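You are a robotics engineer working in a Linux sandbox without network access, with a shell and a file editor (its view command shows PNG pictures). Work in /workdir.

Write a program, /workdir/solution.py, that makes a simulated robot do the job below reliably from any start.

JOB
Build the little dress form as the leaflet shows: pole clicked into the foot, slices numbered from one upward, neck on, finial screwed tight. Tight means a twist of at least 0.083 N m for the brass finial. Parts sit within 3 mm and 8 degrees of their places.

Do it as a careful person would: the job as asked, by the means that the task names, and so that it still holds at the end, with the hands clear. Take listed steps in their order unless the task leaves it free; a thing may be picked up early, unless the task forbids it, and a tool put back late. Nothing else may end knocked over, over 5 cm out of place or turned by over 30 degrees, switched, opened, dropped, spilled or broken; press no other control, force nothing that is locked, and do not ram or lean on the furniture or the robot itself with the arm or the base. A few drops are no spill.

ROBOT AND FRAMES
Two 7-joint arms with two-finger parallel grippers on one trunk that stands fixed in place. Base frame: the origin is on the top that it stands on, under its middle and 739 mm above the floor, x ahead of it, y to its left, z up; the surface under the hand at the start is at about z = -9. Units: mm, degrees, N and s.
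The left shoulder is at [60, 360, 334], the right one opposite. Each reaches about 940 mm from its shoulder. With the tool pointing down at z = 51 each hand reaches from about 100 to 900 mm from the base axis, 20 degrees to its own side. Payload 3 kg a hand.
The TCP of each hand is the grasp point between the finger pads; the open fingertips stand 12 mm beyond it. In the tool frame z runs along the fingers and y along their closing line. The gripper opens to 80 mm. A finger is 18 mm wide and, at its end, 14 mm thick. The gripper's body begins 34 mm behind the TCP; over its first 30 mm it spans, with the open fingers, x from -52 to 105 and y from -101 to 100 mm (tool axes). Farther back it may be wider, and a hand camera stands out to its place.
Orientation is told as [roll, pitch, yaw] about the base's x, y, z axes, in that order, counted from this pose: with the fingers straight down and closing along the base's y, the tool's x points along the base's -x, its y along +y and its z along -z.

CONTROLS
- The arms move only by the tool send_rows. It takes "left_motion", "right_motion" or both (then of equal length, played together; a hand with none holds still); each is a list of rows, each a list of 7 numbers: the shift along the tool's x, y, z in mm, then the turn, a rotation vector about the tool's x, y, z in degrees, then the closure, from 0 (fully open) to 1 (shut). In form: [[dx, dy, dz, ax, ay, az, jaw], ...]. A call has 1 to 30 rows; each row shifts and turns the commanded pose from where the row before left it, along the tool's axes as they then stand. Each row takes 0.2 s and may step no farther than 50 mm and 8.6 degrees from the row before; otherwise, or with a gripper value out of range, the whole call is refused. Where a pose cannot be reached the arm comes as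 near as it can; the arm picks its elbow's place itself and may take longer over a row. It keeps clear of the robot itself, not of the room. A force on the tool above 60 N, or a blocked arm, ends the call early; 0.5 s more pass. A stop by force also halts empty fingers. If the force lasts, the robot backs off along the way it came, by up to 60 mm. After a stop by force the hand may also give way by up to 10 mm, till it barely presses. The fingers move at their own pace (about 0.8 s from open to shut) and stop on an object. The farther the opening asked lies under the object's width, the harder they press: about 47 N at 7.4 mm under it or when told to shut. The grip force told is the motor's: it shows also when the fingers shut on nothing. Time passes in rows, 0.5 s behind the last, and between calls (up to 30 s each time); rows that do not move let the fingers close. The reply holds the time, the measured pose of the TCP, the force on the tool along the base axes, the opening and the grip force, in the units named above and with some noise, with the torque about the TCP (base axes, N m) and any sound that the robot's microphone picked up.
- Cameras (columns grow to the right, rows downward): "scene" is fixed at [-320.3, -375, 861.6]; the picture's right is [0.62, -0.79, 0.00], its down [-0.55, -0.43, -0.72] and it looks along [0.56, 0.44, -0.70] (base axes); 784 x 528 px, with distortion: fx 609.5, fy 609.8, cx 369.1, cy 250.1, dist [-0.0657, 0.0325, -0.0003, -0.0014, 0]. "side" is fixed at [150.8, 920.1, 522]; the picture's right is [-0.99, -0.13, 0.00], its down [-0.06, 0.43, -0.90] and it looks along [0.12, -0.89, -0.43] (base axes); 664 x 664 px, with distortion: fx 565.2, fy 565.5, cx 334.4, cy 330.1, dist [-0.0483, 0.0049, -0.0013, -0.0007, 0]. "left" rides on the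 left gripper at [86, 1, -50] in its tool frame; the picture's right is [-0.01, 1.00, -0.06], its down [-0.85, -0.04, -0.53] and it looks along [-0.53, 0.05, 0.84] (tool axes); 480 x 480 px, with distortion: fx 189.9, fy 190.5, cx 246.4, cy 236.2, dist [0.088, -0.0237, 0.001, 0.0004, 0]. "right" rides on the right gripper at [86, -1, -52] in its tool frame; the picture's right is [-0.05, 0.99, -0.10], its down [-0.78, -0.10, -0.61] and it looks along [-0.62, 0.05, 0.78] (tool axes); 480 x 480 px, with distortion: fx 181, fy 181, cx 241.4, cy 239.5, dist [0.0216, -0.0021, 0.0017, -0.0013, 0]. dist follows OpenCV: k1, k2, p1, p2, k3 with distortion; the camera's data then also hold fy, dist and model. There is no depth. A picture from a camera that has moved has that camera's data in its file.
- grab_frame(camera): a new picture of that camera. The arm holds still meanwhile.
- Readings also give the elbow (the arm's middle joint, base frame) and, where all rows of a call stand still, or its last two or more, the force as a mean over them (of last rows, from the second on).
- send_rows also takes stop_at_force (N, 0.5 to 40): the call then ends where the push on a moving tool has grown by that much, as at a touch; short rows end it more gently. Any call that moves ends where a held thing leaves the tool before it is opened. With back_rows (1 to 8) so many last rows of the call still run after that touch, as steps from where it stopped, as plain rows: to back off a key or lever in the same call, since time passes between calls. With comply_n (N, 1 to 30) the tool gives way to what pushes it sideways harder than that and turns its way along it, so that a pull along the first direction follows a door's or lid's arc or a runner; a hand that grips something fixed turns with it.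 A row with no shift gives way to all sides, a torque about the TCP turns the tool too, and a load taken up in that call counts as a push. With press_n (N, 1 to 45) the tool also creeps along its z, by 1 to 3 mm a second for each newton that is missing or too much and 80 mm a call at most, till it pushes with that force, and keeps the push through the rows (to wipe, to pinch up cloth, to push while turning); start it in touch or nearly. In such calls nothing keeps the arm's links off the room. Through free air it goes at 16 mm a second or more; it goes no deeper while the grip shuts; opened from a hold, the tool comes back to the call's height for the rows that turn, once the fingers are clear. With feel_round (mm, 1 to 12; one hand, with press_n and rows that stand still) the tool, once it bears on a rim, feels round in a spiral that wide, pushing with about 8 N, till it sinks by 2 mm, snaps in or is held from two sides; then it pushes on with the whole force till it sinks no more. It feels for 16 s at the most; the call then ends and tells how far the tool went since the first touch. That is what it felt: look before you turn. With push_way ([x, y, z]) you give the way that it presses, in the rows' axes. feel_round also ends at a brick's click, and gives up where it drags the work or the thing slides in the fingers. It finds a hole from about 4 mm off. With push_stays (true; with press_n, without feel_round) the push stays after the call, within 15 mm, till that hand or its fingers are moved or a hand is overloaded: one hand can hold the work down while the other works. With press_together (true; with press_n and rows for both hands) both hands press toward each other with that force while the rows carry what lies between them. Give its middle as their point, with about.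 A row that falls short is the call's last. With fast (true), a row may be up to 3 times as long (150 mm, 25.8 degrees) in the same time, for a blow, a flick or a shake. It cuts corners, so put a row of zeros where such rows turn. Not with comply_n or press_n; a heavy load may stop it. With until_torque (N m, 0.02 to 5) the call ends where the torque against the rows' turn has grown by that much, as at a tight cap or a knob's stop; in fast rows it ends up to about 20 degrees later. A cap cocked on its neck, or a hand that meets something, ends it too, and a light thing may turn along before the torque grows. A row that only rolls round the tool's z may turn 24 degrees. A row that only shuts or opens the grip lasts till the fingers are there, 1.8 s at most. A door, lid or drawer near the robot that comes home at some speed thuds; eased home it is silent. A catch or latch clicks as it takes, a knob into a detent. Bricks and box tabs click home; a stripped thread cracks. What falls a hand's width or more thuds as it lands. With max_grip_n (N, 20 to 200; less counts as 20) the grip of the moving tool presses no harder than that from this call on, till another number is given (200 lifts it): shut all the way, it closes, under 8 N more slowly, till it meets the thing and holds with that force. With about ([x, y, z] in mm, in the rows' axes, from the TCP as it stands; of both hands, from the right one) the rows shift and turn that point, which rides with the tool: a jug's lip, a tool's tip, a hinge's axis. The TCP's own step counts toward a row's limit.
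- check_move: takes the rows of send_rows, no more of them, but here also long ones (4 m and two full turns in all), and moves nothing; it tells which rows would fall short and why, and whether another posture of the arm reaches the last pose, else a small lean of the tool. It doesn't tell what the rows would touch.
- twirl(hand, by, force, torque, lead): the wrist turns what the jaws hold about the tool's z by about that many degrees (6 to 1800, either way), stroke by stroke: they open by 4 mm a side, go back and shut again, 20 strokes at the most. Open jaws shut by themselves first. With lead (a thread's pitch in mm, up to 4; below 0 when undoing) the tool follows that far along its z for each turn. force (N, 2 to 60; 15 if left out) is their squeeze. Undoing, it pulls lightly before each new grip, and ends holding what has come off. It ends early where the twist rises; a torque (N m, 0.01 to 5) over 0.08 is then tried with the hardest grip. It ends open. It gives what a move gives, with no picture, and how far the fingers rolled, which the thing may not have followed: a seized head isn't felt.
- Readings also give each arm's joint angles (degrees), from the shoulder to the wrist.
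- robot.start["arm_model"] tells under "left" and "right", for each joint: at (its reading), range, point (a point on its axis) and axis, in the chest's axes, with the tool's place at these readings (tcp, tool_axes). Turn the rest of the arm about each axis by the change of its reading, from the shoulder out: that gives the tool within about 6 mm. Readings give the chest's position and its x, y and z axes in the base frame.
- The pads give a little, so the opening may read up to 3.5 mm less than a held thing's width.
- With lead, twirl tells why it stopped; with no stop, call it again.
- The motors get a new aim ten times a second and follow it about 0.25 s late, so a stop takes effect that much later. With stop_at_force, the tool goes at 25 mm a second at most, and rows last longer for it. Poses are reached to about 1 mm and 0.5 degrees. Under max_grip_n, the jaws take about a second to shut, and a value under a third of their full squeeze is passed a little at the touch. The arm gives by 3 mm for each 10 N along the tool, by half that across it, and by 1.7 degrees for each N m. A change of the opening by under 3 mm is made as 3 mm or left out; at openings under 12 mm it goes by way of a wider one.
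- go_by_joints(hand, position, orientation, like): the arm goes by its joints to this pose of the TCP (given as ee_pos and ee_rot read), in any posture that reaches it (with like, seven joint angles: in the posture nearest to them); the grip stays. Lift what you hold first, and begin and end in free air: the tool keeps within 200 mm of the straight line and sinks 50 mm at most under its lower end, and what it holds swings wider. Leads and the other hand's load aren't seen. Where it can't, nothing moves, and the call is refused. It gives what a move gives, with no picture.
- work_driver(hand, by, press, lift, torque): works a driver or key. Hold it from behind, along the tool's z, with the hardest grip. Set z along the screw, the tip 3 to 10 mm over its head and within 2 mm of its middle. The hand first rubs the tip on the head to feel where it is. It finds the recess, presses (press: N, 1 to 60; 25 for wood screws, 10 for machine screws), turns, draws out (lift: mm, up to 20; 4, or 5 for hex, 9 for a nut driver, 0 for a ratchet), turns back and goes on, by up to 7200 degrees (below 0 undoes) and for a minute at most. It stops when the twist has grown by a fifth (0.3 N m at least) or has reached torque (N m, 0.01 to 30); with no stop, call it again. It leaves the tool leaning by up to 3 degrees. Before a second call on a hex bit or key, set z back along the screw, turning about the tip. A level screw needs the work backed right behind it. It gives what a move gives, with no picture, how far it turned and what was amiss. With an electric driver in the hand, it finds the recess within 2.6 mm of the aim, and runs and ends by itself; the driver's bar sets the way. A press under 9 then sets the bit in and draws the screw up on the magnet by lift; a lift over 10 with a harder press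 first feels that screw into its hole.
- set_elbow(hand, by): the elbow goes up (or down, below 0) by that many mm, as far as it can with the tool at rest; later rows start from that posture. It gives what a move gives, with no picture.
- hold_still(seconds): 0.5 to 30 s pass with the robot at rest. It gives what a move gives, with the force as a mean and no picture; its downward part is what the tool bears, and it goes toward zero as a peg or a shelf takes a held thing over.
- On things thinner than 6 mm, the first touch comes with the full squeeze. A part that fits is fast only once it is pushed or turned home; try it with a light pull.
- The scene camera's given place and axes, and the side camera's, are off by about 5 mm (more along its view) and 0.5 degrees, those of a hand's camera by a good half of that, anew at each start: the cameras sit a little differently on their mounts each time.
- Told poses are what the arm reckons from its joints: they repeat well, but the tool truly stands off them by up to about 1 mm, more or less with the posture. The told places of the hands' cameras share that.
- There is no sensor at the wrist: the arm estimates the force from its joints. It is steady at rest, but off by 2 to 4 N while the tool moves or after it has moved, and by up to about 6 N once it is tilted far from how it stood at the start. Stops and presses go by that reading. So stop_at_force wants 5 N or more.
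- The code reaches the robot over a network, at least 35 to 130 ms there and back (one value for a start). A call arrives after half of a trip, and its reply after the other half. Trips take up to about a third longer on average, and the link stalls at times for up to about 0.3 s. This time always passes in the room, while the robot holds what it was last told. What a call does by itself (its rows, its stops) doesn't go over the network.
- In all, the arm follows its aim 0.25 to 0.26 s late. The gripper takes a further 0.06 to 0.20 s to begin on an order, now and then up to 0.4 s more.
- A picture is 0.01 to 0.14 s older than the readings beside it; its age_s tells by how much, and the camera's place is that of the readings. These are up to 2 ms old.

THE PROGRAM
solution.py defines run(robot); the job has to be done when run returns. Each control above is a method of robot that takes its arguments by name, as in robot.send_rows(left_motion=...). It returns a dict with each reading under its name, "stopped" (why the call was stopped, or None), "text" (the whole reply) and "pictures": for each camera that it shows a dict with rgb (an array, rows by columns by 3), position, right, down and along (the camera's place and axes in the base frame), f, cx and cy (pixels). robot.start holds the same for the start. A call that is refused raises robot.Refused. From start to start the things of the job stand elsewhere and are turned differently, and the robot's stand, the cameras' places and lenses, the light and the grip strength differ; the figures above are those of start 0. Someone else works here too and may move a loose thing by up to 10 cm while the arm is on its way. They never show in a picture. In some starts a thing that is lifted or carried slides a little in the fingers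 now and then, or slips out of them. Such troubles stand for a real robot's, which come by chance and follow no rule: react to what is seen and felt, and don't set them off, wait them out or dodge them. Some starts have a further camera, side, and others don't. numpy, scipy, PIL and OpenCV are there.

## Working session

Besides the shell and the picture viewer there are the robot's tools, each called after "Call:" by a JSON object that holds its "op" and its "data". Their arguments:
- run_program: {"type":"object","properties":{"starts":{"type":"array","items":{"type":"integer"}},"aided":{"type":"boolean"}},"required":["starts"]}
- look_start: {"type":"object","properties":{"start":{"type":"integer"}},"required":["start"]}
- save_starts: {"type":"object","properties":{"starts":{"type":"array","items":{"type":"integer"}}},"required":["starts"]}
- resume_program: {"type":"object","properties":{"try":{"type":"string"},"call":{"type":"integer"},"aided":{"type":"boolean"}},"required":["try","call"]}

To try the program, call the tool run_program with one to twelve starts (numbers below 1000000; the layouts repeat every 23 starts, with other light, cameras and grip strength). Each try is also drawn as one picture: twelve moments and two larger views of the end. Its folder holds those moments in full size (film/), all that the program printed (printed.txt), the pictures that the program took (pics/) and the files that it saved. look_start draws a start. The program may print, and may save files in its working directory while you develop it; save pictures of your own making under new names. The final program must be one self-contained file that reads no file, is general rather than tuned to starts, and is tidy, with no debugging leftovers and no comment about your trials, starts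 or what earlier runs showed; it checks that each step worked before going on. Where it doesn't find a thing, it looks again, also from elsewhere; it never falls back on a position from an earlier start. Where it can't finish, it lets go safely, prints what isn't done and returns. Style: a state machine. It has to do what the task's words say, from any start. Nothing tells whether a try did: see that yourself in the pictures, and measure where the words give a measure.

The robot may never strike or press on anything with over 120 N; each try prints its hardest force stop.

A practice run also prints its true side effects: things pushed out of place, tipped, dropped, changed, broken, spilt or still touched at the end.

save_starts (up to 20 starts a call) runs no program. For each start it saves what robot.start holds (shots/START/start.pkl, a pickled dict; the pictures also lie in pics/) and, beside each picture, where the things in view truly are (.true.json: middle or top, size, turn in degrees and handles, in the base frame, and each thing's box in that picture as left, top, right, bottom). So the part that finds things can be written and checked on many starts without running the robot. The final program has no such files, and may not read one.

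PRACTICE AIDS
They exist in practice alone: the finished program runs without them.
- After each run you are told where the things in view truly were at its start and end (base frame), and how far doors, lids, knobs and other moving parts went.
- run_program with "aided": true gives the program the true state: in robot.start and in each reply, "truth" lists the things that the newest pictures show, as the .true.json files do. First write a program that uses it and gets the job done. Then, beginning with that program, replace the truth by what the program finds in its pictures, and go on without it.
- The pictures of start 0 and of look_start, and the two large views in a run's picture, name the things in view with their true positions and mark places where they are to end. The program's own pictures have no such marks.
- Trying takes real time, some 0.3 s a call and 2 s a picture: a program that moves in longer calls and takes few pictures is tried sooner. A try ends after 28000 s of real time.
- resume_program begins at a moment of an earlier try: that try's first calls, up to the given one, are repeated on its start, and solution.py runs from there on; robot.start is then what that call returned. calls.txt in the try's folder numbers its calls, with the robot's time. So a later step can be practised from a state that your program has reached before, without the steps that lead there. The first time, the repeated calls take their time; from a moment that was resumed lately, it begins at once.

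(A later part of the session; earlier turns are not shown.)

```bash
cd /workdir && cat src/0*.py src/10_geometry.py src/20_shapes.py src/30_views.py
```

```text
"""Builds the little dress form: foot, pole, eight slices, neck and finial."""
from enum import Enum, auto
from functools import cache, cached_property
from itertools import product
from typing import NamedTuple

import cv2
import numpy as np
from numpy.linalg import inv, norm
from scipy.optimize import linear_sum_assignment
from scipy.sparse.csgraph import dijkstra
from scipy.spatial import ConvexHull
from scipy.spatial.distance import cdist
from scipy.spatial.transform import Rotation


# ---------------------------------------------------------------- geometry

UP = np.array([0.0, 0.0, 1.0])


def pose(position=(0, 0, 0), angles=(0, 0, 0)):
    """A 4 x 4 pose from a position and roll, pitch and yaw in degrees."""
    T = np.eye(4)
    T[:3, :3] = Rotation.from_euler("xyz", angles, degrees=True).as_matrix()
    T[:3, 3] = position
    return T


def nudge(step):
    """A 4 x 4 pose from a shift and a rotation vector in radians."""
    T = np.eye(4)
    T[:3, :3] = Rotation.from_rotvec(step[3:]).as_matrix()
    T[:3, 3] = step[:3]
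    return T


def between(A, B):
    """The shift and rotation vector that lead from pose A to pose B, in A's axes."""
    D = inv(A) @ B
    return np.r_[D[:3, 3], Rotation.from_matrix(D[:3, :3]).as_rotvec()]


def moved(T, shift):
    """The pose T shifted along the base axes."""
    return pose(shift) @ T


def apply(T, points):
    return points @ T[:3, :3].T + T[:3, 3]


def yaw_of(T):
    return np.degrees(np.arctan2(T[1, 0], T[0, 0]))


def tilt_of(T):
    return np.degrees(np.arccos(min(1.0, abs(T[2, 2]))))


def wrap(angle, period=360):
    return (angle + period / 2) % period - period / 2


def flat_gap(A, B):
    """The distance between two poses as seen from above."""
    return norm(A[:2, 3] - B[:2, 3])


def oval(a, b, z, power=2.0, count=48):
    turn = np.arange(count) * 2 * np.pi / count
    c, s = np.cos(turn), np.sin(turn)
    radius = (np.abs(c) ** power + np.abs(s) ** power) ** (-1 / power)
    return np.c_[a * radius * c, b * radius * s, np.full(count, float(z))]


def disc(radius, z, count=48):
    return oval(radius, radius, z, count=count)


def oblong(a, b, z):
    return np.array([[a, b, z], [-a, b, z], [-a, -b, z], [a, -b, z]], float)


def corners(xs, ys, zs):
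    return np.array(list(product(xs, ys, zs)), float)


def row_of(a, b, count):
    return np.linspace(np.array(a, float), np.array(b, float), count)


ALL_WAYS = np.vstack([disc(np.cos(rise), np.sin(rise), 16) for rise in np.radians([0, 20, 45, 70])])


class Solid:
    """The convex hull of some points."""

    def __init__(self, *rings):
        self.points = np.vstack(rings)
        hull = ConvexHull(self.points)
        self.faces = hull.equations
        self.planes = np.unique(self.faces.round(4), axis=0)
        self.bounds = np.vstack([self.planes, np.c_[ALL_WAYS, -(self.points @ ALL_WAYS.T).max(0)]])
        self.edges = np.array([(corner[k - 1], corner[k - 2], face, other[k])
                               for face, (corner, other) in enumerate(zip(hull.simplices, hull.neighbors))
                               for k in range(3) if other[k] > face])
        normals = self.faces[self.edges[:, 2:], :3]
        self.sharp = (normals[:, 0] * normals[:, 1]).sum(1) < np.cos(np.radians(36))
        self.middle = (self.points.min(0) + self.points.max(0)) / 2
        self.radius = norm(self.points - self.middle, axis=1).max()

    def lines(self, eye):
        """The ends of the outline edges and creases that face an eye."""
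        facing = (self.faces[:, :3] @ eye + self.faces[:, 3] > 0)[self.edges[:, 2:]].sum(1)
        return self.edges[(facing == 1) | ((facing == 2) & self.sharp), :2]

    def gap(self, points, radii):
        """How far each ball keeps from the solid at the least; below zero where it reaches in."""
        gaps = norm(points - self.middle, axis=-1) - self.radius - radii
        near = gaps < 40
        depths = (points[near] @ self.bounds[:, :3].T + self.bounds[:, 3]).max(-1)
        gaps[near] = depths - np.broadcast_to(radii, gaps.shape)[near]
        return gaps

    def hides(self, points, eye, grow):
        """Which of the points lie behind or in the solid, grown by so much, as seen from an eye."""
        near = points @ self.planes[:, :3].T + self.planes[:, 3] - grow
        far = self.planes[:, :3] @ eye + self.planes[:, 3] - grow
        crossing = near / (near - far + 1e-12)
        enters = np.where(near > 0, crossing, 0).max(1)
        leaves = np.where(far > 0, crossing, 1).min(1)
        return (enters < leaves) & ~((near > 0) & (far > 0)).any(1)


class Shape:
    """Convex solids and flat marks. A mark is a loop, and whether its inside is lighter (1), darker (-1) or either (0)."""

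    def __init__(self, solids, marks=()):
        self.solids, self.marks = solids, marks
        self.points = np.vstack([solid.points for solid in solids] + [loop for loop, _ in marks])
        self.height = self.points[:, 2].max()
        self.outline = self.points[np.unique((self.points @ np.vstack([ALL_WAYS, -ALL_WAYS]).T).argmax(0))]

    def lines(self, eye, marked):
        """The edges to be expected from an eye: the numbers of their ends, and their shade."""
        found, first = [], 0
        for solid in self.solids:
            ends = solid.lines(eye) + first
            found.append(np.c_[ends, np.zeros(len(ends), int)])
            first += len(solid.points)
        for loop, shade in self.marks:
            ends = first + np.arange(len(loop))
            if marked and eye[2] > loop[0, 2]:
                found.append(np.c_[ends, np.roll(ends, -1), np.full(len(loop), shade)])
            first += len(loop)
        return np.vstack(found)


class Body:
    """A shape at a pose."""

    def __init__(self, name, shape, T, scale=1.0):
        self.name, self.shape, self.T, self.scale = name, shape, T, scale

    def at(self, T):
        return Body(self.name, self.shape, T, self.scale)

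    def local(self, points):
        return (points - self.T[:3, 3]) @ self.T[:3, :3] / self.scale

    def world(self, points):
        return apply(self.T, points * self.scale)

    @property
    def height(self):
        return self.shape.height * self.scale

    def gap(self, points, radii=0.0):
        local = self.local(points)
        return self.scale * np.min([solid.gap(local, radii / self.scale) for solid in self.shape.solids], 0)

    def hides(self, points, eye, grow):
        points, eye = self.local(points), self.local(eye)
        rays = (points - eye) / norm(points - eye, axis=1)[:, None]
        hidden = np.zeros(len(points), bool)
        for solid in self.shape.solids:
            close = norm(np.cross(rays, solid.middle - eye), axis=1) < solid.radius + 2 * abs(grow)
            if close.any():
                hidden[close] |= solid.hides(points[close], eye, grow)
        return hidden


# ---------------------------------------------------------------- shapes, in mm at the nominal size

# The outlines of the printed digits in tenths of a millimetre, each with the ink on its left.
DIGITS = {
    1: "-10,65 -40,44 -41,32 -38,29 -14,44 -10,42 -9,-41 -14,-46 -40,-48 -42,-61 -39,-65 43,-65 46,-60 44,-47 19,-46 "
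       "16,-42 14,63",
    2: "-28,63 -40,51 -45,38 -44,33 -22,31 -11,45 3,48 14,42 16,28 9,14 -35,-28 -46,-46 -46,-62 -37,-65 44,-63 "
       "46,-49 42,-43 -8,-43 -13,-39 -11,-34 24,-5 38,13 44,32 38,54 30,62 13,69 -5,70",
    3: "-15,66 -28,61 -36,54 -44,35 -23,32 -15,44 -5,49 4,49 14,43 18,31 16,20 6,13 -12,10 -14,-5 15,-14 20,-21 "
       "20,-35 14,-44 2,-48 -14,-45 -25,-29 -44,-30 -47,-33 -39,-52 -26,-62 -11,-66 13,-66 35,-56 45,-40 46,-25 "
       "42,-14 33,-5 18,1 38,17 42,28 42,39 36,53 22,64 6,67",
    4: "8,69 1,63 -49,-15 -50,-34 -45,-38 8,-38 11,-43 11,-62 33,-64 36,-60 36,-40 52,-35 53,-21 51,-18 39,-18 "
       "35,-14 35,65 31,69; 9,38 10,-15 7,-18 -25,-17 -24,-10",
    5: "-37,68 -40,63 -44,-3 -23,-5 -8,2 7,2 18,-9 20,-25 16,-36 6,-44 -11,-43 -25,-29 -45,-31 -47,-35 -45,-42 "
       "-37,-54 -20,-63 4,-65 22,-61 36,-51 44,-37 47,-21 45,-3 37,11 23,21 1,24 -17,18 -17,44 -13,50 37,50 38,66 "
       "36,68",
    6: "-5,68 -25,61 -39,44 -46,14 -46,-18 -40,-41 -29,-56 -12,-65 10,-66 27,-60 41,-45 46,-25 43,-6 36,8 19,18 0,20 "
       "-20,11 -19,28 -12,42 -4,48 9,46 19,36 37,38 41,42 36,53 26,62 13,67; -2,1 12,-2 20,-18 16,-39 11,-44 2,-46 "
       "-6,-45 -13,-40 -19,-25 -17,-8",
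    7: "39,65 -42,65 -46,62 -46,49 -43,45 14,45 17,42 -19,-23 -26,-53 -24,-65 -7,-65 -2,-62 9,-13 41,45",
    8: "-22,66 -37,56 -45,40 -43,22 -28,3 -39,-4 -46,-16 -47,-39 -38,-55 -22,-63 -11,-66 21,-64 35,-55 44,-40 46,-27 "
       "43,-14 37,-4 26,5 40,21 42,43 35,56 21,65 -1,68; -11,-6 5,-5 16,-12 19,-32 12,-45 -6,-48 -18,-40 -21,-22 "
       "-18,-13; -6,50 8,49 16,37 14,21 4,14 -11,16 -18,25 -17,42",
}
# The form's half width and half depth where the slices meet, from the bottom up.
SEAMS = [(40.2, 25.4), (42.9, 27.1), (39.5, 25.4), (31.8, 21.5), (29.3, 20.2), (34.5, 24.3), (39.3, 27.0), (42.3, 23.4),
         (28.2, 15.8)]
BULGES = {2: [(41.7, 26.8, 7.3)], 6: [(36.9, 26.0, 7.3)], 8: [(42.8, 21.1, 5.8), (38.4, 18.2, 10.9)]}
SLICES = range(1, 9)
SLICE_HEIGHT = 14.55
HOLE = (8.9, 6.1)
BOARD = np.array([136.0, 328.0, 6.0])  # half depth, half length, thickness
HOLDER_ON_BOARD = np.array([89.0, -103.2, 0.0])


def slice_shape(number):
    """Odd slices are pale with dark ink, even ones dark with white ink. Each bears its underlined number twice."""
    rings = [(*SEAMS[number - 1], 0), *BULGES.get(number, []), (*SEAMS[number], SLICE_HEIGHT)]
    digit = [np.array([[*map(int, point.split(",")), 0] for point in loop.split()]) / 10 + [0, 1.5, 0]
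             for loop in DIGITS[number].split(";")]
    ink = [loop + [17.4, 0, SLICE_HEIGHT] for loop in [*digit, oblong(4.3, 0.95, 0) - [0, 8.1, 0]]]
    pale = number % 2
    marks = [(loop * [side, side, 1], -1 if pale else 1) for loop in ink for side in (1, -1)]
    return Shape([Solid(*[oval(*ring, 2.4) for ring in rings])], [(oblong(*HOLE, SLICE_HEIGHT), -pale), *marks])


SHAPES = {number: slice_shape(number) for number in SLICES}
SHAPES["neck"] = Shape([Solid(disc(15.5, 0.2), disc(14.0, 16.6))], [(oblong(*HOLE, 16.6), -1)])
SHAPES["finial"] = Shape([Solid(disc(13.2, 0.2), disc(13.2, 10.3), disc(5.5, 13.9)),
                          Solid(disc(5.5, 13.9), disc(7.7, 19.9), disc(7.4, 21.8), disc(1.8, 27.9))])
SHAPES["foot"] = Shape([Solid(disc(51.2, 0.9), disc(51.2, 10.3), disc(17.9, 19.2)), Solid(disc(18.7, 33.4), disc(18.3, 54.2))],
                       [(oblong(8.7, 5.9, 54.2), -1)])
SHAPES["pole"] = Shape([Solid(oblong(8.36, 5.5, 0), oblong(8.36, 5.5, 155.9), oblong(6.55, 3.7, 157.7)),
                        Solid(disc(2.55, 157.7, 16), disc(2.55, 167.2, 16))])
SHAPES["holder"] = Shape([Solid(oblong(20.6, 17.7, 0), oblong(20.6, 17.7, 22.9))])
SHAPES["leaflet"] = Shape([Solid(corners([0], [-210, 210], [3]), corners([180], [-210, 210], [262]), [[181, 0, 259]])])
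SHAPES["board"] = Shape([Solid(oblong(*BOARD[:2], -BOARD[2]), oblong(*BOARD[:2], 0))])

ORDER = ("pole", *SLICES, "neck", "finial")
SOCKET, SHOULDER, TIP = 54.2, 191.5, 201.0  # heights in the finished form
SEATS = {"pole": 33.8, **{name: SOCKET + 14.9 * k for k, name in enumerate(ORDER[1:-1])}, "finial": SHOULDER}
SHAPES["tip"] = Shape([Solid(solid.points.clip(min=[-9, -9, 115]) + SEATS["pole"] * UP) for solid in SHAPES["pole"].solids])


@cache
def form_shape(count):
    """The foot with so many parts in their places."""
    levels = [("foot", 0)] + [(name, SEATS[name]) for name in ORDER[:count]]
    top, height = levels[-1]
    return Shape([Solid(solid.points + [0, 0, z]) for name, z in levels for solid in SHAPES[name].solids],
                 [(loop + [0, 0, height], shade) for loop, shade in SHAPES[top].marks[bool(count):]])


def hand_bodies(tool, opening):
    """The fingers and the palm, somewhat large, as they stand in the way of the hand's own camera."""
    return [Body("hand", FINGER, tool @ pose(angles=(0, 0, turn)) @ pose((0, opening / 2, 0))) for turn in (0, 180)] + [
        Body("hand", PALM, tool)]


FINGER = Shape([Solid(corners([-9.5, 9.5], [0, 15], [12.5, -7])),
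                Solid(corners([-9.5, 9.5], [5, 16], [-5]), corners([-11, 11], [3, 28], [-36]))])
PALM = Shape([Solid(corners([-21, 21], [-103, 103], [-33]), corners([-33, 33], [-103, 103], [-90]))])


# ---------------------------------------------------------------- pictures

def camera_pose(picture):
    T = pose(picture["position"])
    T[:3, :3] = Rotation.from_matrix(np.c_[picture["right"], picture["down"], picture["along"]]).as_matrix()
    return T


def sample(image, pixels):
    return cv2.remap(image, pixels.astype(np.float32), None, cv2.INTER_LINEAR, borderMode=cv2.BORDER_REPLICATE)


class Eye:
    """A hand's camera: where it is told to sit on the tool, and what the pictures say is wrong with that."""

    def __init__(self, picture, tool):
        self.mount = inv(tool) @ camera_pose(picture)
        self.error = np.zeros(6)
        self.cast = 0.0


class View:
    """One picture from a hand's camera."""

    def __init__(self, picture, eye, opening):
        self.eye, self.opening = eye, opening
        self.tool = camera_pose(picture) @ inv(eye.mount)
        self.error = np.zeros(3)
        self.image = picture["rgb"].astype(np.float32)
        self.smooth = cv2.GaussianBlur(self.image, (0, 0), 0.7)
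        self.focal = np.array([picture["f"], picture.get("fy", picture["f"])])
        self.centre = np.array([picture["cx"], picture["cy"]])
        self.lens = picture.get("dist", np.zeros(5))
        self.hand = hand_bodies(self.tool, opening)
        self.update()
        self.clear = np.ones(self.image.shape[:2], np.float32)
        for body in self.hand:
            for solid in body.shape.solids:
                ends = body.world(solid.points)[solid.edges[:, :2]]
                pixels, ahead = self.project(row_of(ends[:, 0], ends[:, 1], 12).reshape(-1, 3), 4.0)
                cv2.fillConvexPoly(self.clear, cv2.convexHull(pixels[ahead].astype(np.int32)), 0)
        self.clear = cv2.erode(self.clear, np.ones((7, 7)), borderType=cv2.BORDER_CONSTANT, borderValue=0)

    @cached_property
    def tint(self):
        """How much redder than blue each pixel is."""
        red, _, blue = cv2.split(cv2.GaussianBlur(self.image, (0, 0), 1.2) + 6)
        return np.log(red / blue)

    @cached_property
    def light(self):
        return self.image.mean(2)

    @cached_property
    def gradients(self):
        soft = cv2.GaussianBlur(self.image, (0, 0), 1.0)
        return [cv2.Sobel(soft, -1, *way, scale=1 / 8) for way in ((1, 0), (0, 1))]

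    def update(self):
        self.T = moved(self.tool @ self.eye.mount @ nudge(self.eye.error), self.error)
        self.place = self.T[:3, 3]

    def project(self, points, widest=3.3):
        """Pixels of points, and whether they lie ahead of the lens."""
        seen = (points - self.place) @ self.T[:3, :3]
        depth = np.maximum(seen[..., 2], 1.0)
        x, y = seen[..., 0] / depth, seen[..., 1] / depth
        r = np.minimum(x * x + y * y, widest)
        k1, k2, p1, p2, k3 = self.lens
        gain = 1 + r * (k1 + r * (k2 + r * k3))
        bent = np.stack([x * gain + 2 * p1 * x * y + p2 * (r + 2 * x * x),
                         y * gain + 2 * p2 * x * y + p1 * (r + 2 * y * y)], -1)
        return bent * self.focal + self.centre, (seen[..., 2] > 5) & (r < widest)

    def shows(self, points):
        """Whether points lie in the picture, clear of the hand."""
        pixels, ahead = self.project(points)
        return ahead & (sample(self.clear, pixels.reshape(-1, *pixels.shape[-2:])).reshape(ahead.shape) > 0.5)

    def detail(self, points):
        """Pixels to the square millimetre on a level surface at these points."""
        rays = points - self.place
        depth = np.maximum(rays @ self.T[:3, 2], 0.6 * norm(rays, axis=-1))
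        return self.focal[0] ** 2 * np.maximum(-rays[..., 2], 0) / depth ** 3


# ---------------------------------------------------------------- fitting shapes to the edges in pictures

class Edges:
    """Points along the edges that a body should show in a view."""

    def __init__(self, view, body, others, marked=True):
        lines = body.shape.lines(body.local(view.place), marked)
        ends = body.world(body.shape.points)[lines[:, :2]]
        pixels, ahead = view.project(ends)
        long = norm(ends[:, 1] - ends[:, 0], axis=1) > 250
        lengths = np.where(long, 300, norm(pixels[:, 1] - pixels[:, 0], axis=1).clip(max=400) * ahead.any(1))
        reach = np.cumsum(lengths)
        steps = np.arange(0.5, reach[-1], 1.5)
        which = np.searchsorted(reach, steps)
        self.share = (reach[which] - steps) / lengths[which]
        self.lines = lines[which]
        points = self.points(body)
        pixels, keep = view.project(points)
        keep &= (np.abs(pixels / view.image.shape[1::-1] - 0.5) < 0.49).all(1)
        for other, grow in [(body, -0.1)] + [(other, 0.7) for other in view.hand + others if other is not body]:
            keep[keep] = ~other.hides(points[keep], view.place, grow)
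        self.share, self.lines = self.share[keep], self.lines[keep]

    def __len__(self):
        return len(self.lines)

    def points(self, body):
        ends = body.shape.points[self.lines[:, :2]]
        return body.world(ends[:, 0] + self.share[:, None] * (ends[:, 1] - ends[:, 0]))

    def geometry(self, view, body):
        """The points, their pixels, the normals there, and how far the edge moves in the picture with its point."""
        points = self.points(body)
        pixels = view.project(points[:, None] + 0.1 * np.eye(4, 3, -1))[0]
        slopes = (pixels[:, 1:] - pixels[:, :1]) / 0.1
        ends = body.shape.points[self.lines[:, :2]]
        along = np.einsum("ni,nij->nj", (ends[:, 1] - ends[:, 0]) @ body.T[:3, :3].T, slopes)
        normals = along[:, ::-1] * [1, -1] / (norm(along, axis=1)[:, None] + 1e-9)
        return points, pixels[:, 0], normals, np.einsum("nij,nj->ni", slopes, normals)

    def strength(self, change):
        """How well changes of colour across the edges, one row to a point, suit them."""
        light = change.mean(-1)
        shade = self.lines[:, 2:]
        return np.where(shade == 0, np.sqrt(light ** 2 + 2 * ((change - light[..., None]) ** 2).sum(-1)),
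                        np.maximum(shade * light, 0))

    def match(self, view, pixels, normals, reach):
        """The offset of the likeliest edge in the picture from each point, and how far to trust it."""
        offsets = np.arange(-reach - 0.5, reach + 0.75, 0.5)
        across, along = normals[:, None], (normals[:, ::-1] * [1, -1])[:, None]
        spots = pixels[:, None] + offsets[:, None] * across
        strength = self.strength(sum(side * sample(view.smooth, spots + k * along + 0.6 * side * across)
                                     for k, side in product((-1.2, 0, 1.2), (1, -1))) / 3.6)
        before, at, after = strength[:, :-2], strength[:, 1:-1], strength[:, 2:]
        score = np.sqrt(at) * ((at >= before) & (at > after)) * np.exp(-(offsets[1:-1] / reach) ** 2)
        best = np.arange(len(score)), score.argmax(1)
        fine = 0.25 * (after[best] - before[best]) / np.maximum(2 * at[best] - before[best] - after[best], 1e-6)
        return offsets[1:-1][best[1]] + np.clip(fine, -0.25, 0.25), np.clip((at[best] - 1.5) / 5, 0, 1) * (score[best] > 0)


def spread(shift, height, tilt, turn):
    """How far a pose may be off, in mm and degrees."""
    return np.r_[np.broadcast_to(shift, 2), height, np.radians([*np.broadcast_to(tilt, 2), turn])]


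def fit(bodies, views, spreads, others=(), reaches=(5, 4, 3, 2, 2, 1.5), calibrate=False):
    """Moves bodies onto the edges in views and tells what share of each body's edges was found.

    With calibrate, the common size of the bodies and the errors of the cameras are found along with them.
    """
    eyes = list({id(view.eye): view.eye for view in views}.values())
    starts = [body.T for body in bodies]
    at_eyes = 6 * len(bodies)
    at_views = at_eyes + 6 * len(eyes)
    slack = np.concatenate([*spreads, np.tile(spread(3, 6, 0.4, 0.4) if calibrate else [1e-6] * 6, len(eyes)),
                            np.full(3 * len(views), 0.4 if calibrate else 1e-6), [0.05 if calibrate else 1e-7]])
    for reach in reaches:
        drift = np.concatenate([between(T, body.T) for T, body in zip(starts, bodies)]
                               + [eye.error * calibrate for eye in eyes] + [view.error * calibrate for view in views] + [[0]])
        normal, pull = np.diag(slack ** -2.0), -drift / slack ** 2
        tally = np.zeros((len(bodies), 2))
        for (b, body), (v, view) in product(enumerate(bodies), enumerate(views)):
            edges = Edges(view, body, [*bodies, *others], marked=reach < 3.5)
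            if len(edges) < 12:
                continue
            points, pixels, normals, slopes = edges.geometry(view, body)
            offsets, trust = edges.match(view, pixels, normals, reach)
            weights = trust / (1 + (offsets / (0.3 * reach)) ** 2) * min(1.0, 250 / len(edges))
            arms, R = points - body.T[:3, 3], body.T[:3, :3]
            J = np.c_[slopes @ R, np.cross(arms, slopes) @ R, -slopes @ view.T[:3, :3],
                      -np.cross(points - view.place, slopes) @ view.T[:3, :3], -slopes, (slopes * arms).sum(1)]
            e = at_eyes + 6 * eyes.index(view.eye)
            columns = np.r_[6 * b:6 * b + 6, e:e + 6, at_views + 3 * v:at_views + 3 * v + 3, len(slack) - 1]
            normal[np.ix_(columns, columns)] += J.T @ (weights[:, None] * J)
            pull[columns] += J.T @ (weights * offsets)
            tally[b] += (trust * (np.abs(offsets) < 0.8)).sum(), len(edges)
        step = slack * np.linalg.solve(normal * np.outer(slack, slack), pull * slack)
        for b, body in enumerate(bodies):
            body.T = body.T @ nudge(step[6 * b:6 * b + 6])
        if calibrate:
            for body in bodies:
                body.scale *= 1 + step[-1]
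            for e, eye in enumerate(eyes):
                eye.error += step[at_eyes + 6 * e:at_eyes + 6 * e + 6]
            for v, view in enumerate(views):
                view.error += step[at_views + 3 * v:at_views + 3 * v + 3]
                view.update()
    return tally[:, 0] / np.maximum(tally[:, 1], 40)


def sweep(body, views, others, *ranges):
    """Moves a body to the best of all shifts along its x, y and z and turns about them, given as six ranges.

    Tells how strong its edges are there.
    """
    steps = np.array(list(product(*ranges)), float)
    turns = Rotation.from_rotvec(steps[:, 3:], degrees=True).as_matrix()
    scores, count = np.zeros(len(steps)), 0
    for view in views:
        edges = Edges(view, body, others)
        if len(edges) < 12:
            continue
        every = slice(None, None, 1 + len(edges) // 200)
        edges.lines, edges.share = edges.lines[every], edges.share[every]
        points, _, normals, _ = edges.geometry(view, body)
        tried = np.einsum("kij,nj->nki", turns, body.local(points) * body.scale) + steps[:, :3]
        pixels = view.project(apply(body.T, tried))[0]
        change = sum(sample(gradient, pixels) * normals[:, k, None, None] for k, gradient in enumerate(view.gradients))
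        scores += np.sqrt(edges.strength(change).clip(max=16)).sum(0)
        count += len(edges)
    best = steps[scores.argmax()]
    body.T = body.T @ nudge(np.r_[best[:3], np.radians(best[3:])])
    return scores.max() / max(count, 40)


def span(reach, step):
    return np.arange(-(reach // step), reach // step + 1) * step
```

```bash
cd /workdir && cat src/35_finding.py
```

```text
# ---------------------------------------------------------------- finding the things

@cache
def pattern(name):
    """The look of the marks on a shape's top, at one pixel to the millimetre."""
    fine, (a, b) = 8, (25, 12) if name in SLICES else (12, 9)
    marks = SHAPES[name].marks
    canvas = np.zeros(((2 * b + 1) * fine, (2 * a + 1) * fine), np.float32)
    for group, level in ((marks[:1], marks[0][1] or -0.15), (marks[1:], marks[-1][1] * 0.9)):
        cv2.fillPoly(canvas, [((loop[:, :2] + [a + 0.5, b + 0.5]) * fine).astype(np.int32) for loop, _ in group], level)
    return cv2.GaussianBlur(cv2.resize(canvas, (2 * a + 1, 2 * b + 1), interpolation=cv2.INTER_AREA), (0, 0), 0.9)


def read_marks(view, names, T, scale, reach, turns):
    """For each name, how like its marks the picture is around the pose T, and the pose where it is most so."""
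    b, a = np.array(pattern(names[0]).shape) // 2 + reach
    x, y = np.meshgrid(np.arange(-a, a + 1.0), np.arange(-b, b + 1.0))
    top = np.stack([x, y, np.full(x.shape, SHAPES[names[0]].height)], -1) * scale
    best = dict.fromkeys(names, (0.0, T))
    for turn in turns:
        turned = T @ pose(angles=(0, 0, turn))
        points = apply(turned, top)
        patch, shown = sample(view.light, view.project(points)[0]), view.shows(points)
        covered = cv2.matchTemplate(shown.astype(np.float32), np.ones_like(pattern(names[0])), cv2.TM_CCORR)
        for name in names:
            likeness = cv2.matchTemplate(patch, pattern(name), cv2.TM_CCOEFF_NORMED)
            _, score, _, spot = cv2.minMaxLoc(likeness * (covered > 0.9 * pattern(name).size))
            if score > best[name][0]:
                best[name] = score, turned @ pose([*(np.array(spot) - reach) * scale, 0])
    return best


def turn_to_marks(body, views, reach):
    """Turns a round body so that its hole lies as the views show it, and tells how like a hole that is."""
    turns = span(87, 6)
    scores = [np.mean([read_marks(view, [body.name], body.T, body.scale, reach, [turn])[body.name][0] for view in views] or 0)
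              for turn in turns]
    body.T = body.T @ pose(angles=(0, 0, turns[np.argmax(scores)]))
    return max(scores)


def best_views(views, point, count):
    """The views that show a point in most detail."""
    around = point + disc(22, 0, 6)
    return sorted([view for view in views if view.shows(around).all()], key=lambda view: -view.detail(point))[:count]


class Map:
    """What views agree on, as seen from above at one height."""

    STEP = 2.5

    def __init__(self, views, height):
        x, y = np.meshgrid(np.arange(30, 660, self.STEP), np.arange(-680, 760, self.STEP))
        self.points = np.stack([x, y, np.full(x.shape, height)], -1)
        self.warm, self.blue, self.dark, total = np.zeros((4, *x.shape))
        for view in views:
            weight = view.detail(self.points) * view.shows(self.points)
            pixels = view.project(self.points)[0]
            tint = sample(view.tint, pixels) - view.eye.cast
            self.warm += weight * (tint > 0.17)
            self.blue += weight * (tint < -0.17)
            self.dark += weight * (np.abs(tint) < 0.25) * (sample(view.light, pixels) < 0.8 * np.median(view.light))
            total += weight
        for layer in (self.warm, self.blue, self.dark):
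            layer /= np.maximum(total, 0.15)

    def brush(self, radius):
        return cv2.getStructuringElement(cv2.MORPH_ELLIPSE, (2 * int(radius / self.STEP) + 1,) * 2)

    def bulk(self, layer, radius):
        """Where a layer has room for a disc of that radius."""
        return cv2.morphologyEx((layer > 0.5).astype(np.uint8), cv2.MORPH_OPEN, self.brush(radius))

    def patches(self, mask):
        """The points of each connected patch of a mask, the largest first."""
        count, labels = cv2.connectedComponents(mask)
        return sorted((self.points[labels == k] for k in range(1, count)), key=len, reverse=True)

    def peaks(self, layer, inner, outer, least):
        """The middles of the patches that fill a disc of the inner radius and end before the outer one."""
        away = norm(np.stack(np.meshgrid(*[span(outer + 10, self.STEP)] * 2)), axis=0)
        core, ring = away < inner, (away > outer) & (away < outer + 10)
        score = cv2.filter2D(layer, -1, core / core.sum() - ring / ring.sum())
        score = cv2.GaussianBlur(score, (0, 0), inner / self.STEP / 3)
        tops = (score > least) & (score == cv2.dilate(score, self.brush(1.5 * inner)))
        return self.points[tops][np.argsort(-score[tops])]

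    def without(self, layer, bodies, rim):
        """A layer with the ground that bodies stand on left out."""
        keep = np.ones(layer.shape, np.uint8)
        for body in bodies:
            cells = (body.world(body.shape.points)[:, :2] - self.points[0, 0, :2]) / self.STEP
            cv2.fillConvexPoly(keep, cv2.convexHull(cells.round().astype(np.int32)), 0)
        return layer * cv2.erode(keep, self.brush(rim))


LEVEL = spread(3, 3, 0.05, 4)
LOOSE = spread(3, 4, 10, 5)
WIDE = (8, 6, 5, 4, 4, 3, 2.5, 2, 1.5)


def find_board(views):
    """The work board, with the cameras set right by its edges."""
    for eye in {view.eye for view in views}:
        eye.cast = np.median(np.concatenate([view.tint[view.clear > 0] for view in views if view.eye is eye]))
    layout = Map(views, 0.0)
    for patch in layout.patches(layout.bulk(layout.blue, 14))[:1]:
        middle, sides, turn = cv2.minAreaRect(patch[:, :2].astype(np.float32))
        board = Body("board", SHAPES["board"], pose([*middle, -2], (0, 0, wrap(turn + 90 * (sides[0] > sides[1]), 180))),
                     max(sides) / 2 / BOARD[1])
        sweep(board, views, [], span(16, 4), span(16, 4), span(8, 4), [0], [0], span(2, 0.7))
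        share = fit([board], views, [spread(5, 5, 0.05, 2)], reaches=WIDE, calibrate=True)[0]
        if share > 0.3 and 0.85 < board.scale < 1.2:
            return board
    return None


def settle(body, views, room):
    """Fits a part that may lie askew, lays it flat if it all but is, and tells how well it fits."""
    others = room.others(body.name)
    share = fit([body], views, [LOOSE], others)[0]
    floor = room.floor(body.T[None, :3, 3], rim=0)[0]
    if tilt_of(body.T) * body.shape.outline[:, 0].max() < 120 and abs(body.T[2, 3] - floor) < 2.5:
        body.T = pose([*body.T[:2, 3], floor], (0, 0, yaw_of(body.T)))
        share = fit([body], views, [spread(2, 0.5, 0.05, 3)], others, reaches=(3, 2, 1.5))[0]
    return share


def find_form(views, room, count):
    """The foot, with so many parts on it."""
    layout = Map(views, room.board[2, 3] + 12)
    found = []
    for spot in room.near_board(layout.peaks(layout.dark + layout.warm * (count > 1), 42, 58, 0.2), 60)[:3 + count // 2]:
        form = Body("form", form_shape(count), pose([*spot[:2], room.board[2, 3]]), room.scale)
        seen = best_views(views, spot, 6)
        foot = Body("foot", SHAPES["foot"], form.T, room.scale)
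        sweep(foot, seen, [], span(24, 2), span(24, 2), [0], [0], [0], [0])
        fit([foot], seen, [spread(3, 0.5, 0.05, 0.01)], reaches=(4, 4))
        if count:
            turned = [form.at(foot.T @ pose(angles=(0, 0, turn))) for turn in range(0, 180, 10)]
            form = max(turned, key=lambda body: sweep(body, seen[:4], [], *[[0]] * 6))
        else:
            turn_to_marks(foot, seen[:3], 3)
            form.T = foot.T
        found.append((fit([form], seen, [spread(2, 0.5, 0.05, 4)], reaches=(3, 2, 1.5))[0], form))
        if found[-1][0] > 0.6:
            break
    return likeliest(found, 0.35)


def find_leaflet(views, room):
    """The leaflet stands beyond the board."""
    T = room.board @ pose([BOARD[0] * room.scale + 40, 0, room.table - room.board[2, 3]])
    leaflet = Body("leaflet", SHAPES["leaflet"], T)
    sweep(leaflet, views, [], span(42, 3), [0], [0], [0], [0], span(9, 0.75))
    sweep(leaflet, views, [], span(9, 3), span(140, 3), [0], [0], [0], span(1.5, 0.75))
    return likeliest([(fit([leaflet], views, [spread(5, 1, 0.05, 2)])[0], leaflet)], 0.3)


def find_clutter(views, room):
    """Low mounds over whatever large, warm-coloured things lie beside the board."""
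    layout = Map(views, room.table + 25)
    beside = np.abs(apply(inv(room.board), layout.points)[..., 1]) < 630
    mounds = []
    for patch in layout.patches(layout.bulk(layout.warm * beside, 55)):
        rim = cv2.convexHull(patch[:, :2].astype(np.float32))[:, 0]
        mounds.append(Body("clutter", Shape([Solid(np.c_[rim, np.zeros(len(rim))], np.c_[
            0.55 * rim + 0.45 * patch[:, :2].mean(0), np.full(len(rim), 95)])]), pose((0, 0, room.table))))
    return {("clutter", k): mound for k, mound in enumerate(mounds)}


def likeliest(found, least):
    share, body = max(found, key=lambda pair: pair[0], default=(0, None))
    return body if share > least else None


def find_parts(views, room, names):
    """Those of the named slices, neck and finial that the views show lying about."""
    layout = Map(views, room.board[2, 3] + 10)
    warm = layout.without(layout.warm, [room.things[name] for name in ("leaflet", "holder", "form")], 4)
    found = find_slices(views, room, room.near_board(layout.peaks(warm, 22, 45, 0.45), 190)[:16])
    warm = layout.without(warm, found.values(), 5)
    for name, (share, body) in find_knobs(views, room, room.near_board(layout.peaks(warm, 11, 20, 0.3), 190)).items():
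        found[name] = body
    return {name: found[name] for name in names if name in found}


def lying(name, spot, room):
    return Body(name, SHAPES[name], pose([*spot[:2], room.floor(spot[None], rim=10)[0]]), room.scale)


def find_slices(views, room, spots):
    scores, guesses = np.zeros((len(spots), len(SLICES))), []
    for row, spot in zip(scores, spots):
        reads = [read_marks(view, SLICES, lying(1, spot, room).T, room.scale, 12, span(86, 8))
                 for view in best_views(views, spot, 3)]
        guesses.append({number: max((read[number] for read in reads), key=lambda pair: pair[0], default=None)
                        for number in SLICES})
        row[:] = [np.mean([read[number][0] for read in reads] or 0) for number in SLICES]
    tried = {}
    for row, guess, spot in zip(scores, guesses, spots):
        seen = best_views(views, spot, 5)
        for k in np.flatnonzero(row > max(0.45, row.max() - 0.12)):
            body = Body(SLICES[k], SHAPES[SLICES[k]], guess[SLICES[k]][1], room.scale)
            share = settle(body, seen, room)
            row[k] += 1 + share if share > 0.45 else 0
            tried[tuple(spot), k] = body
    found = {}
    for j, k in zip(*linear_sum_assignment(scores * (scores > 1), maximize=True)):
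        body = tried.get((tuple(spots[j]), k))
        if scores[j, k] > 1 and all(flat_gap(body.T, other.T) > 25 for other in found.values()):
            found[SLICES[k]] = body
    return found


def find_knobs(views, room, spots):
    """The neck and the finial, each with how well it fits."""
    found = {}
    clutter = [body for body in room.things.values() if body.name == "clutter"]
    for spot in [spot for spot in spots if all(body.gap(spot[None])[0] > 15 for body in clutter)][:8]:
        seen, tried = best_views(views, spot, 6), []
        for name in ("neck", "finial") if seen else ():
            body = lying(name, spot, room)
            sweep(body, seen, [], span(9, 1.5), span(9, 1.5), [0], [0], [0], [0])
            if name == "neck":
                turn_to_marks(body, seen[:3], 5)
            sweep(body, seen, [], span(3, 1.5), span(3, 1.5), span(3, 3), span(16, 8), span(16, 8), [0])
            tried.append((settle(body, seen, room), body))
        share, body = max(tried, key=lambda pair: pair[0], default=(0, None))
        if DEBUG: print('   knob', spot, [float(round(t[0], 2)) for t in tried])
        if share > max(0.5, found.get(body and body.name, [0])[0]):
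            found[body.name] = share, body
    return found


def take_stock(views, room, count):
    """Fills the room with what the views show, so many parts being on the form, and tells what they do not show."""
    board = find_board(views)
    if board is None:
        return ["board"]
    room.furnish(board.T, board.scale)
    holder = Body("holder", SHAPES["holder"], board.T @ pose(HOLDER_ON_BOARD * board.scale, (0, 0, 90)), board.scale)
    fixed = {"holder": holder, "leaflet": find_leaflet(views, room), "form": find_form(views, room, count)}
    if None in fixed.values():
        return [name for name, body in fixed.items() if body is None]
    room.things = fixed | find_clutter(views, room)
    room.things.update(find_parts(views, room, ORDER[count:]))
    if not count:
        room.things.update(find_pole(views, room))
    bodies = [board] + [body for body in room.things.values() if body.name not in ("leaflet", "clutter")]
    fit(bodies, views, [LOOSE if tilt_of(body.T) > 0.5 else LEVEL for body in bodies], reaches=(3, 3, 2, 2, 1.5), calibrate=True)
    room.furnish(board.T, board.scale)
    return [name for name in ORDER[count:] if name not in room.things]


def find_pole(views, room):
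    pole = Body("pole", SHAPES["pole"], moved(room.things["holder"].T, 4 * UP), room.scale)
    share = fit([pole], views, [spread(2, 1, 1, 4)], room.others("pole"))[0]
    return {"pole": pole} if share > 0.4 else {}


def recognise(body, view, others, slack):
    """Fits a part to one close view, and tells whether it is there and is the part that it was taken for."""
    share = fit([body], [view], [slack], others, (6, 5, 4, 3, 2, 2, 1.5))[0]
    if DEBUG: print("   recognise", body.name, round(share, 2))
    if body.name not in SLICES:
        return share > 0.4
    reads = {number: read[0] for number, read in read_marks(view, SLICES, body.T, body.scale, 2, [0]).items()}
    if DEBUG: print("   reads", np.round(list(reads.values()), 2))
    return share > 0.4 and reads[body.name] > max(reads.values()) - 0.02


def load_guesses(body, view):
    """Where a part in the fingers may be: as it was, or slid and swung by a little or by more."""
    yield body.at(body.T)
    swing = min(4, 100 / body.height)
    for far in (1, 3):
        guess = body.at(body.T)
        sweep(guess, [view], [], span(4 * far, far), span(2, 1), span(4 * far, far), span(swing, swing),
              span(2 * swing * far, swing * far), span(3 * far, 3 * far))
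        yield guess
    for drop, pitch in product((0, -5), (0, 15, -15, 35, -35)) if body.name in SLICES else ():
        T = body.T @ pose(drop * UP, (0, pitch, 0))
        yield body.at(read_marks(view, [body.name], T, body.scale, 30, span(48, 4))[body.name][1])


def study_load(held, view):
    """The part in the fingers where a view shows it, with its pose in the tool's frame; None if it is not there."""
    found = []
    for body in load_guesses(held.at(view.tool @ held.T), view):
        fit([body], [view], [spread(2, 2, 3, 3)], reaches=(3.4,) * 4 if len(found) < 3 else (8, 6, 5, 3.4, 3.4))
        found.append((fit([body], [view], [spread(1, 1, 1, 2)], reaches=(3, 2, 2, 1.5, 1.5))[0], body))
        if DEBUG: print("   load", len(found), round(found[-1][0], 2), between(DOWN, inv(view.tool) @ body.T)[:3])
        if max(share for share, _ in found) > 0.8 - 0.04 * min(len(found), 3):
            break
    body = likeliest(found, 0.4)
    return body and body.at(inv(view.tool) @ body.T)


DEBUG = False
```

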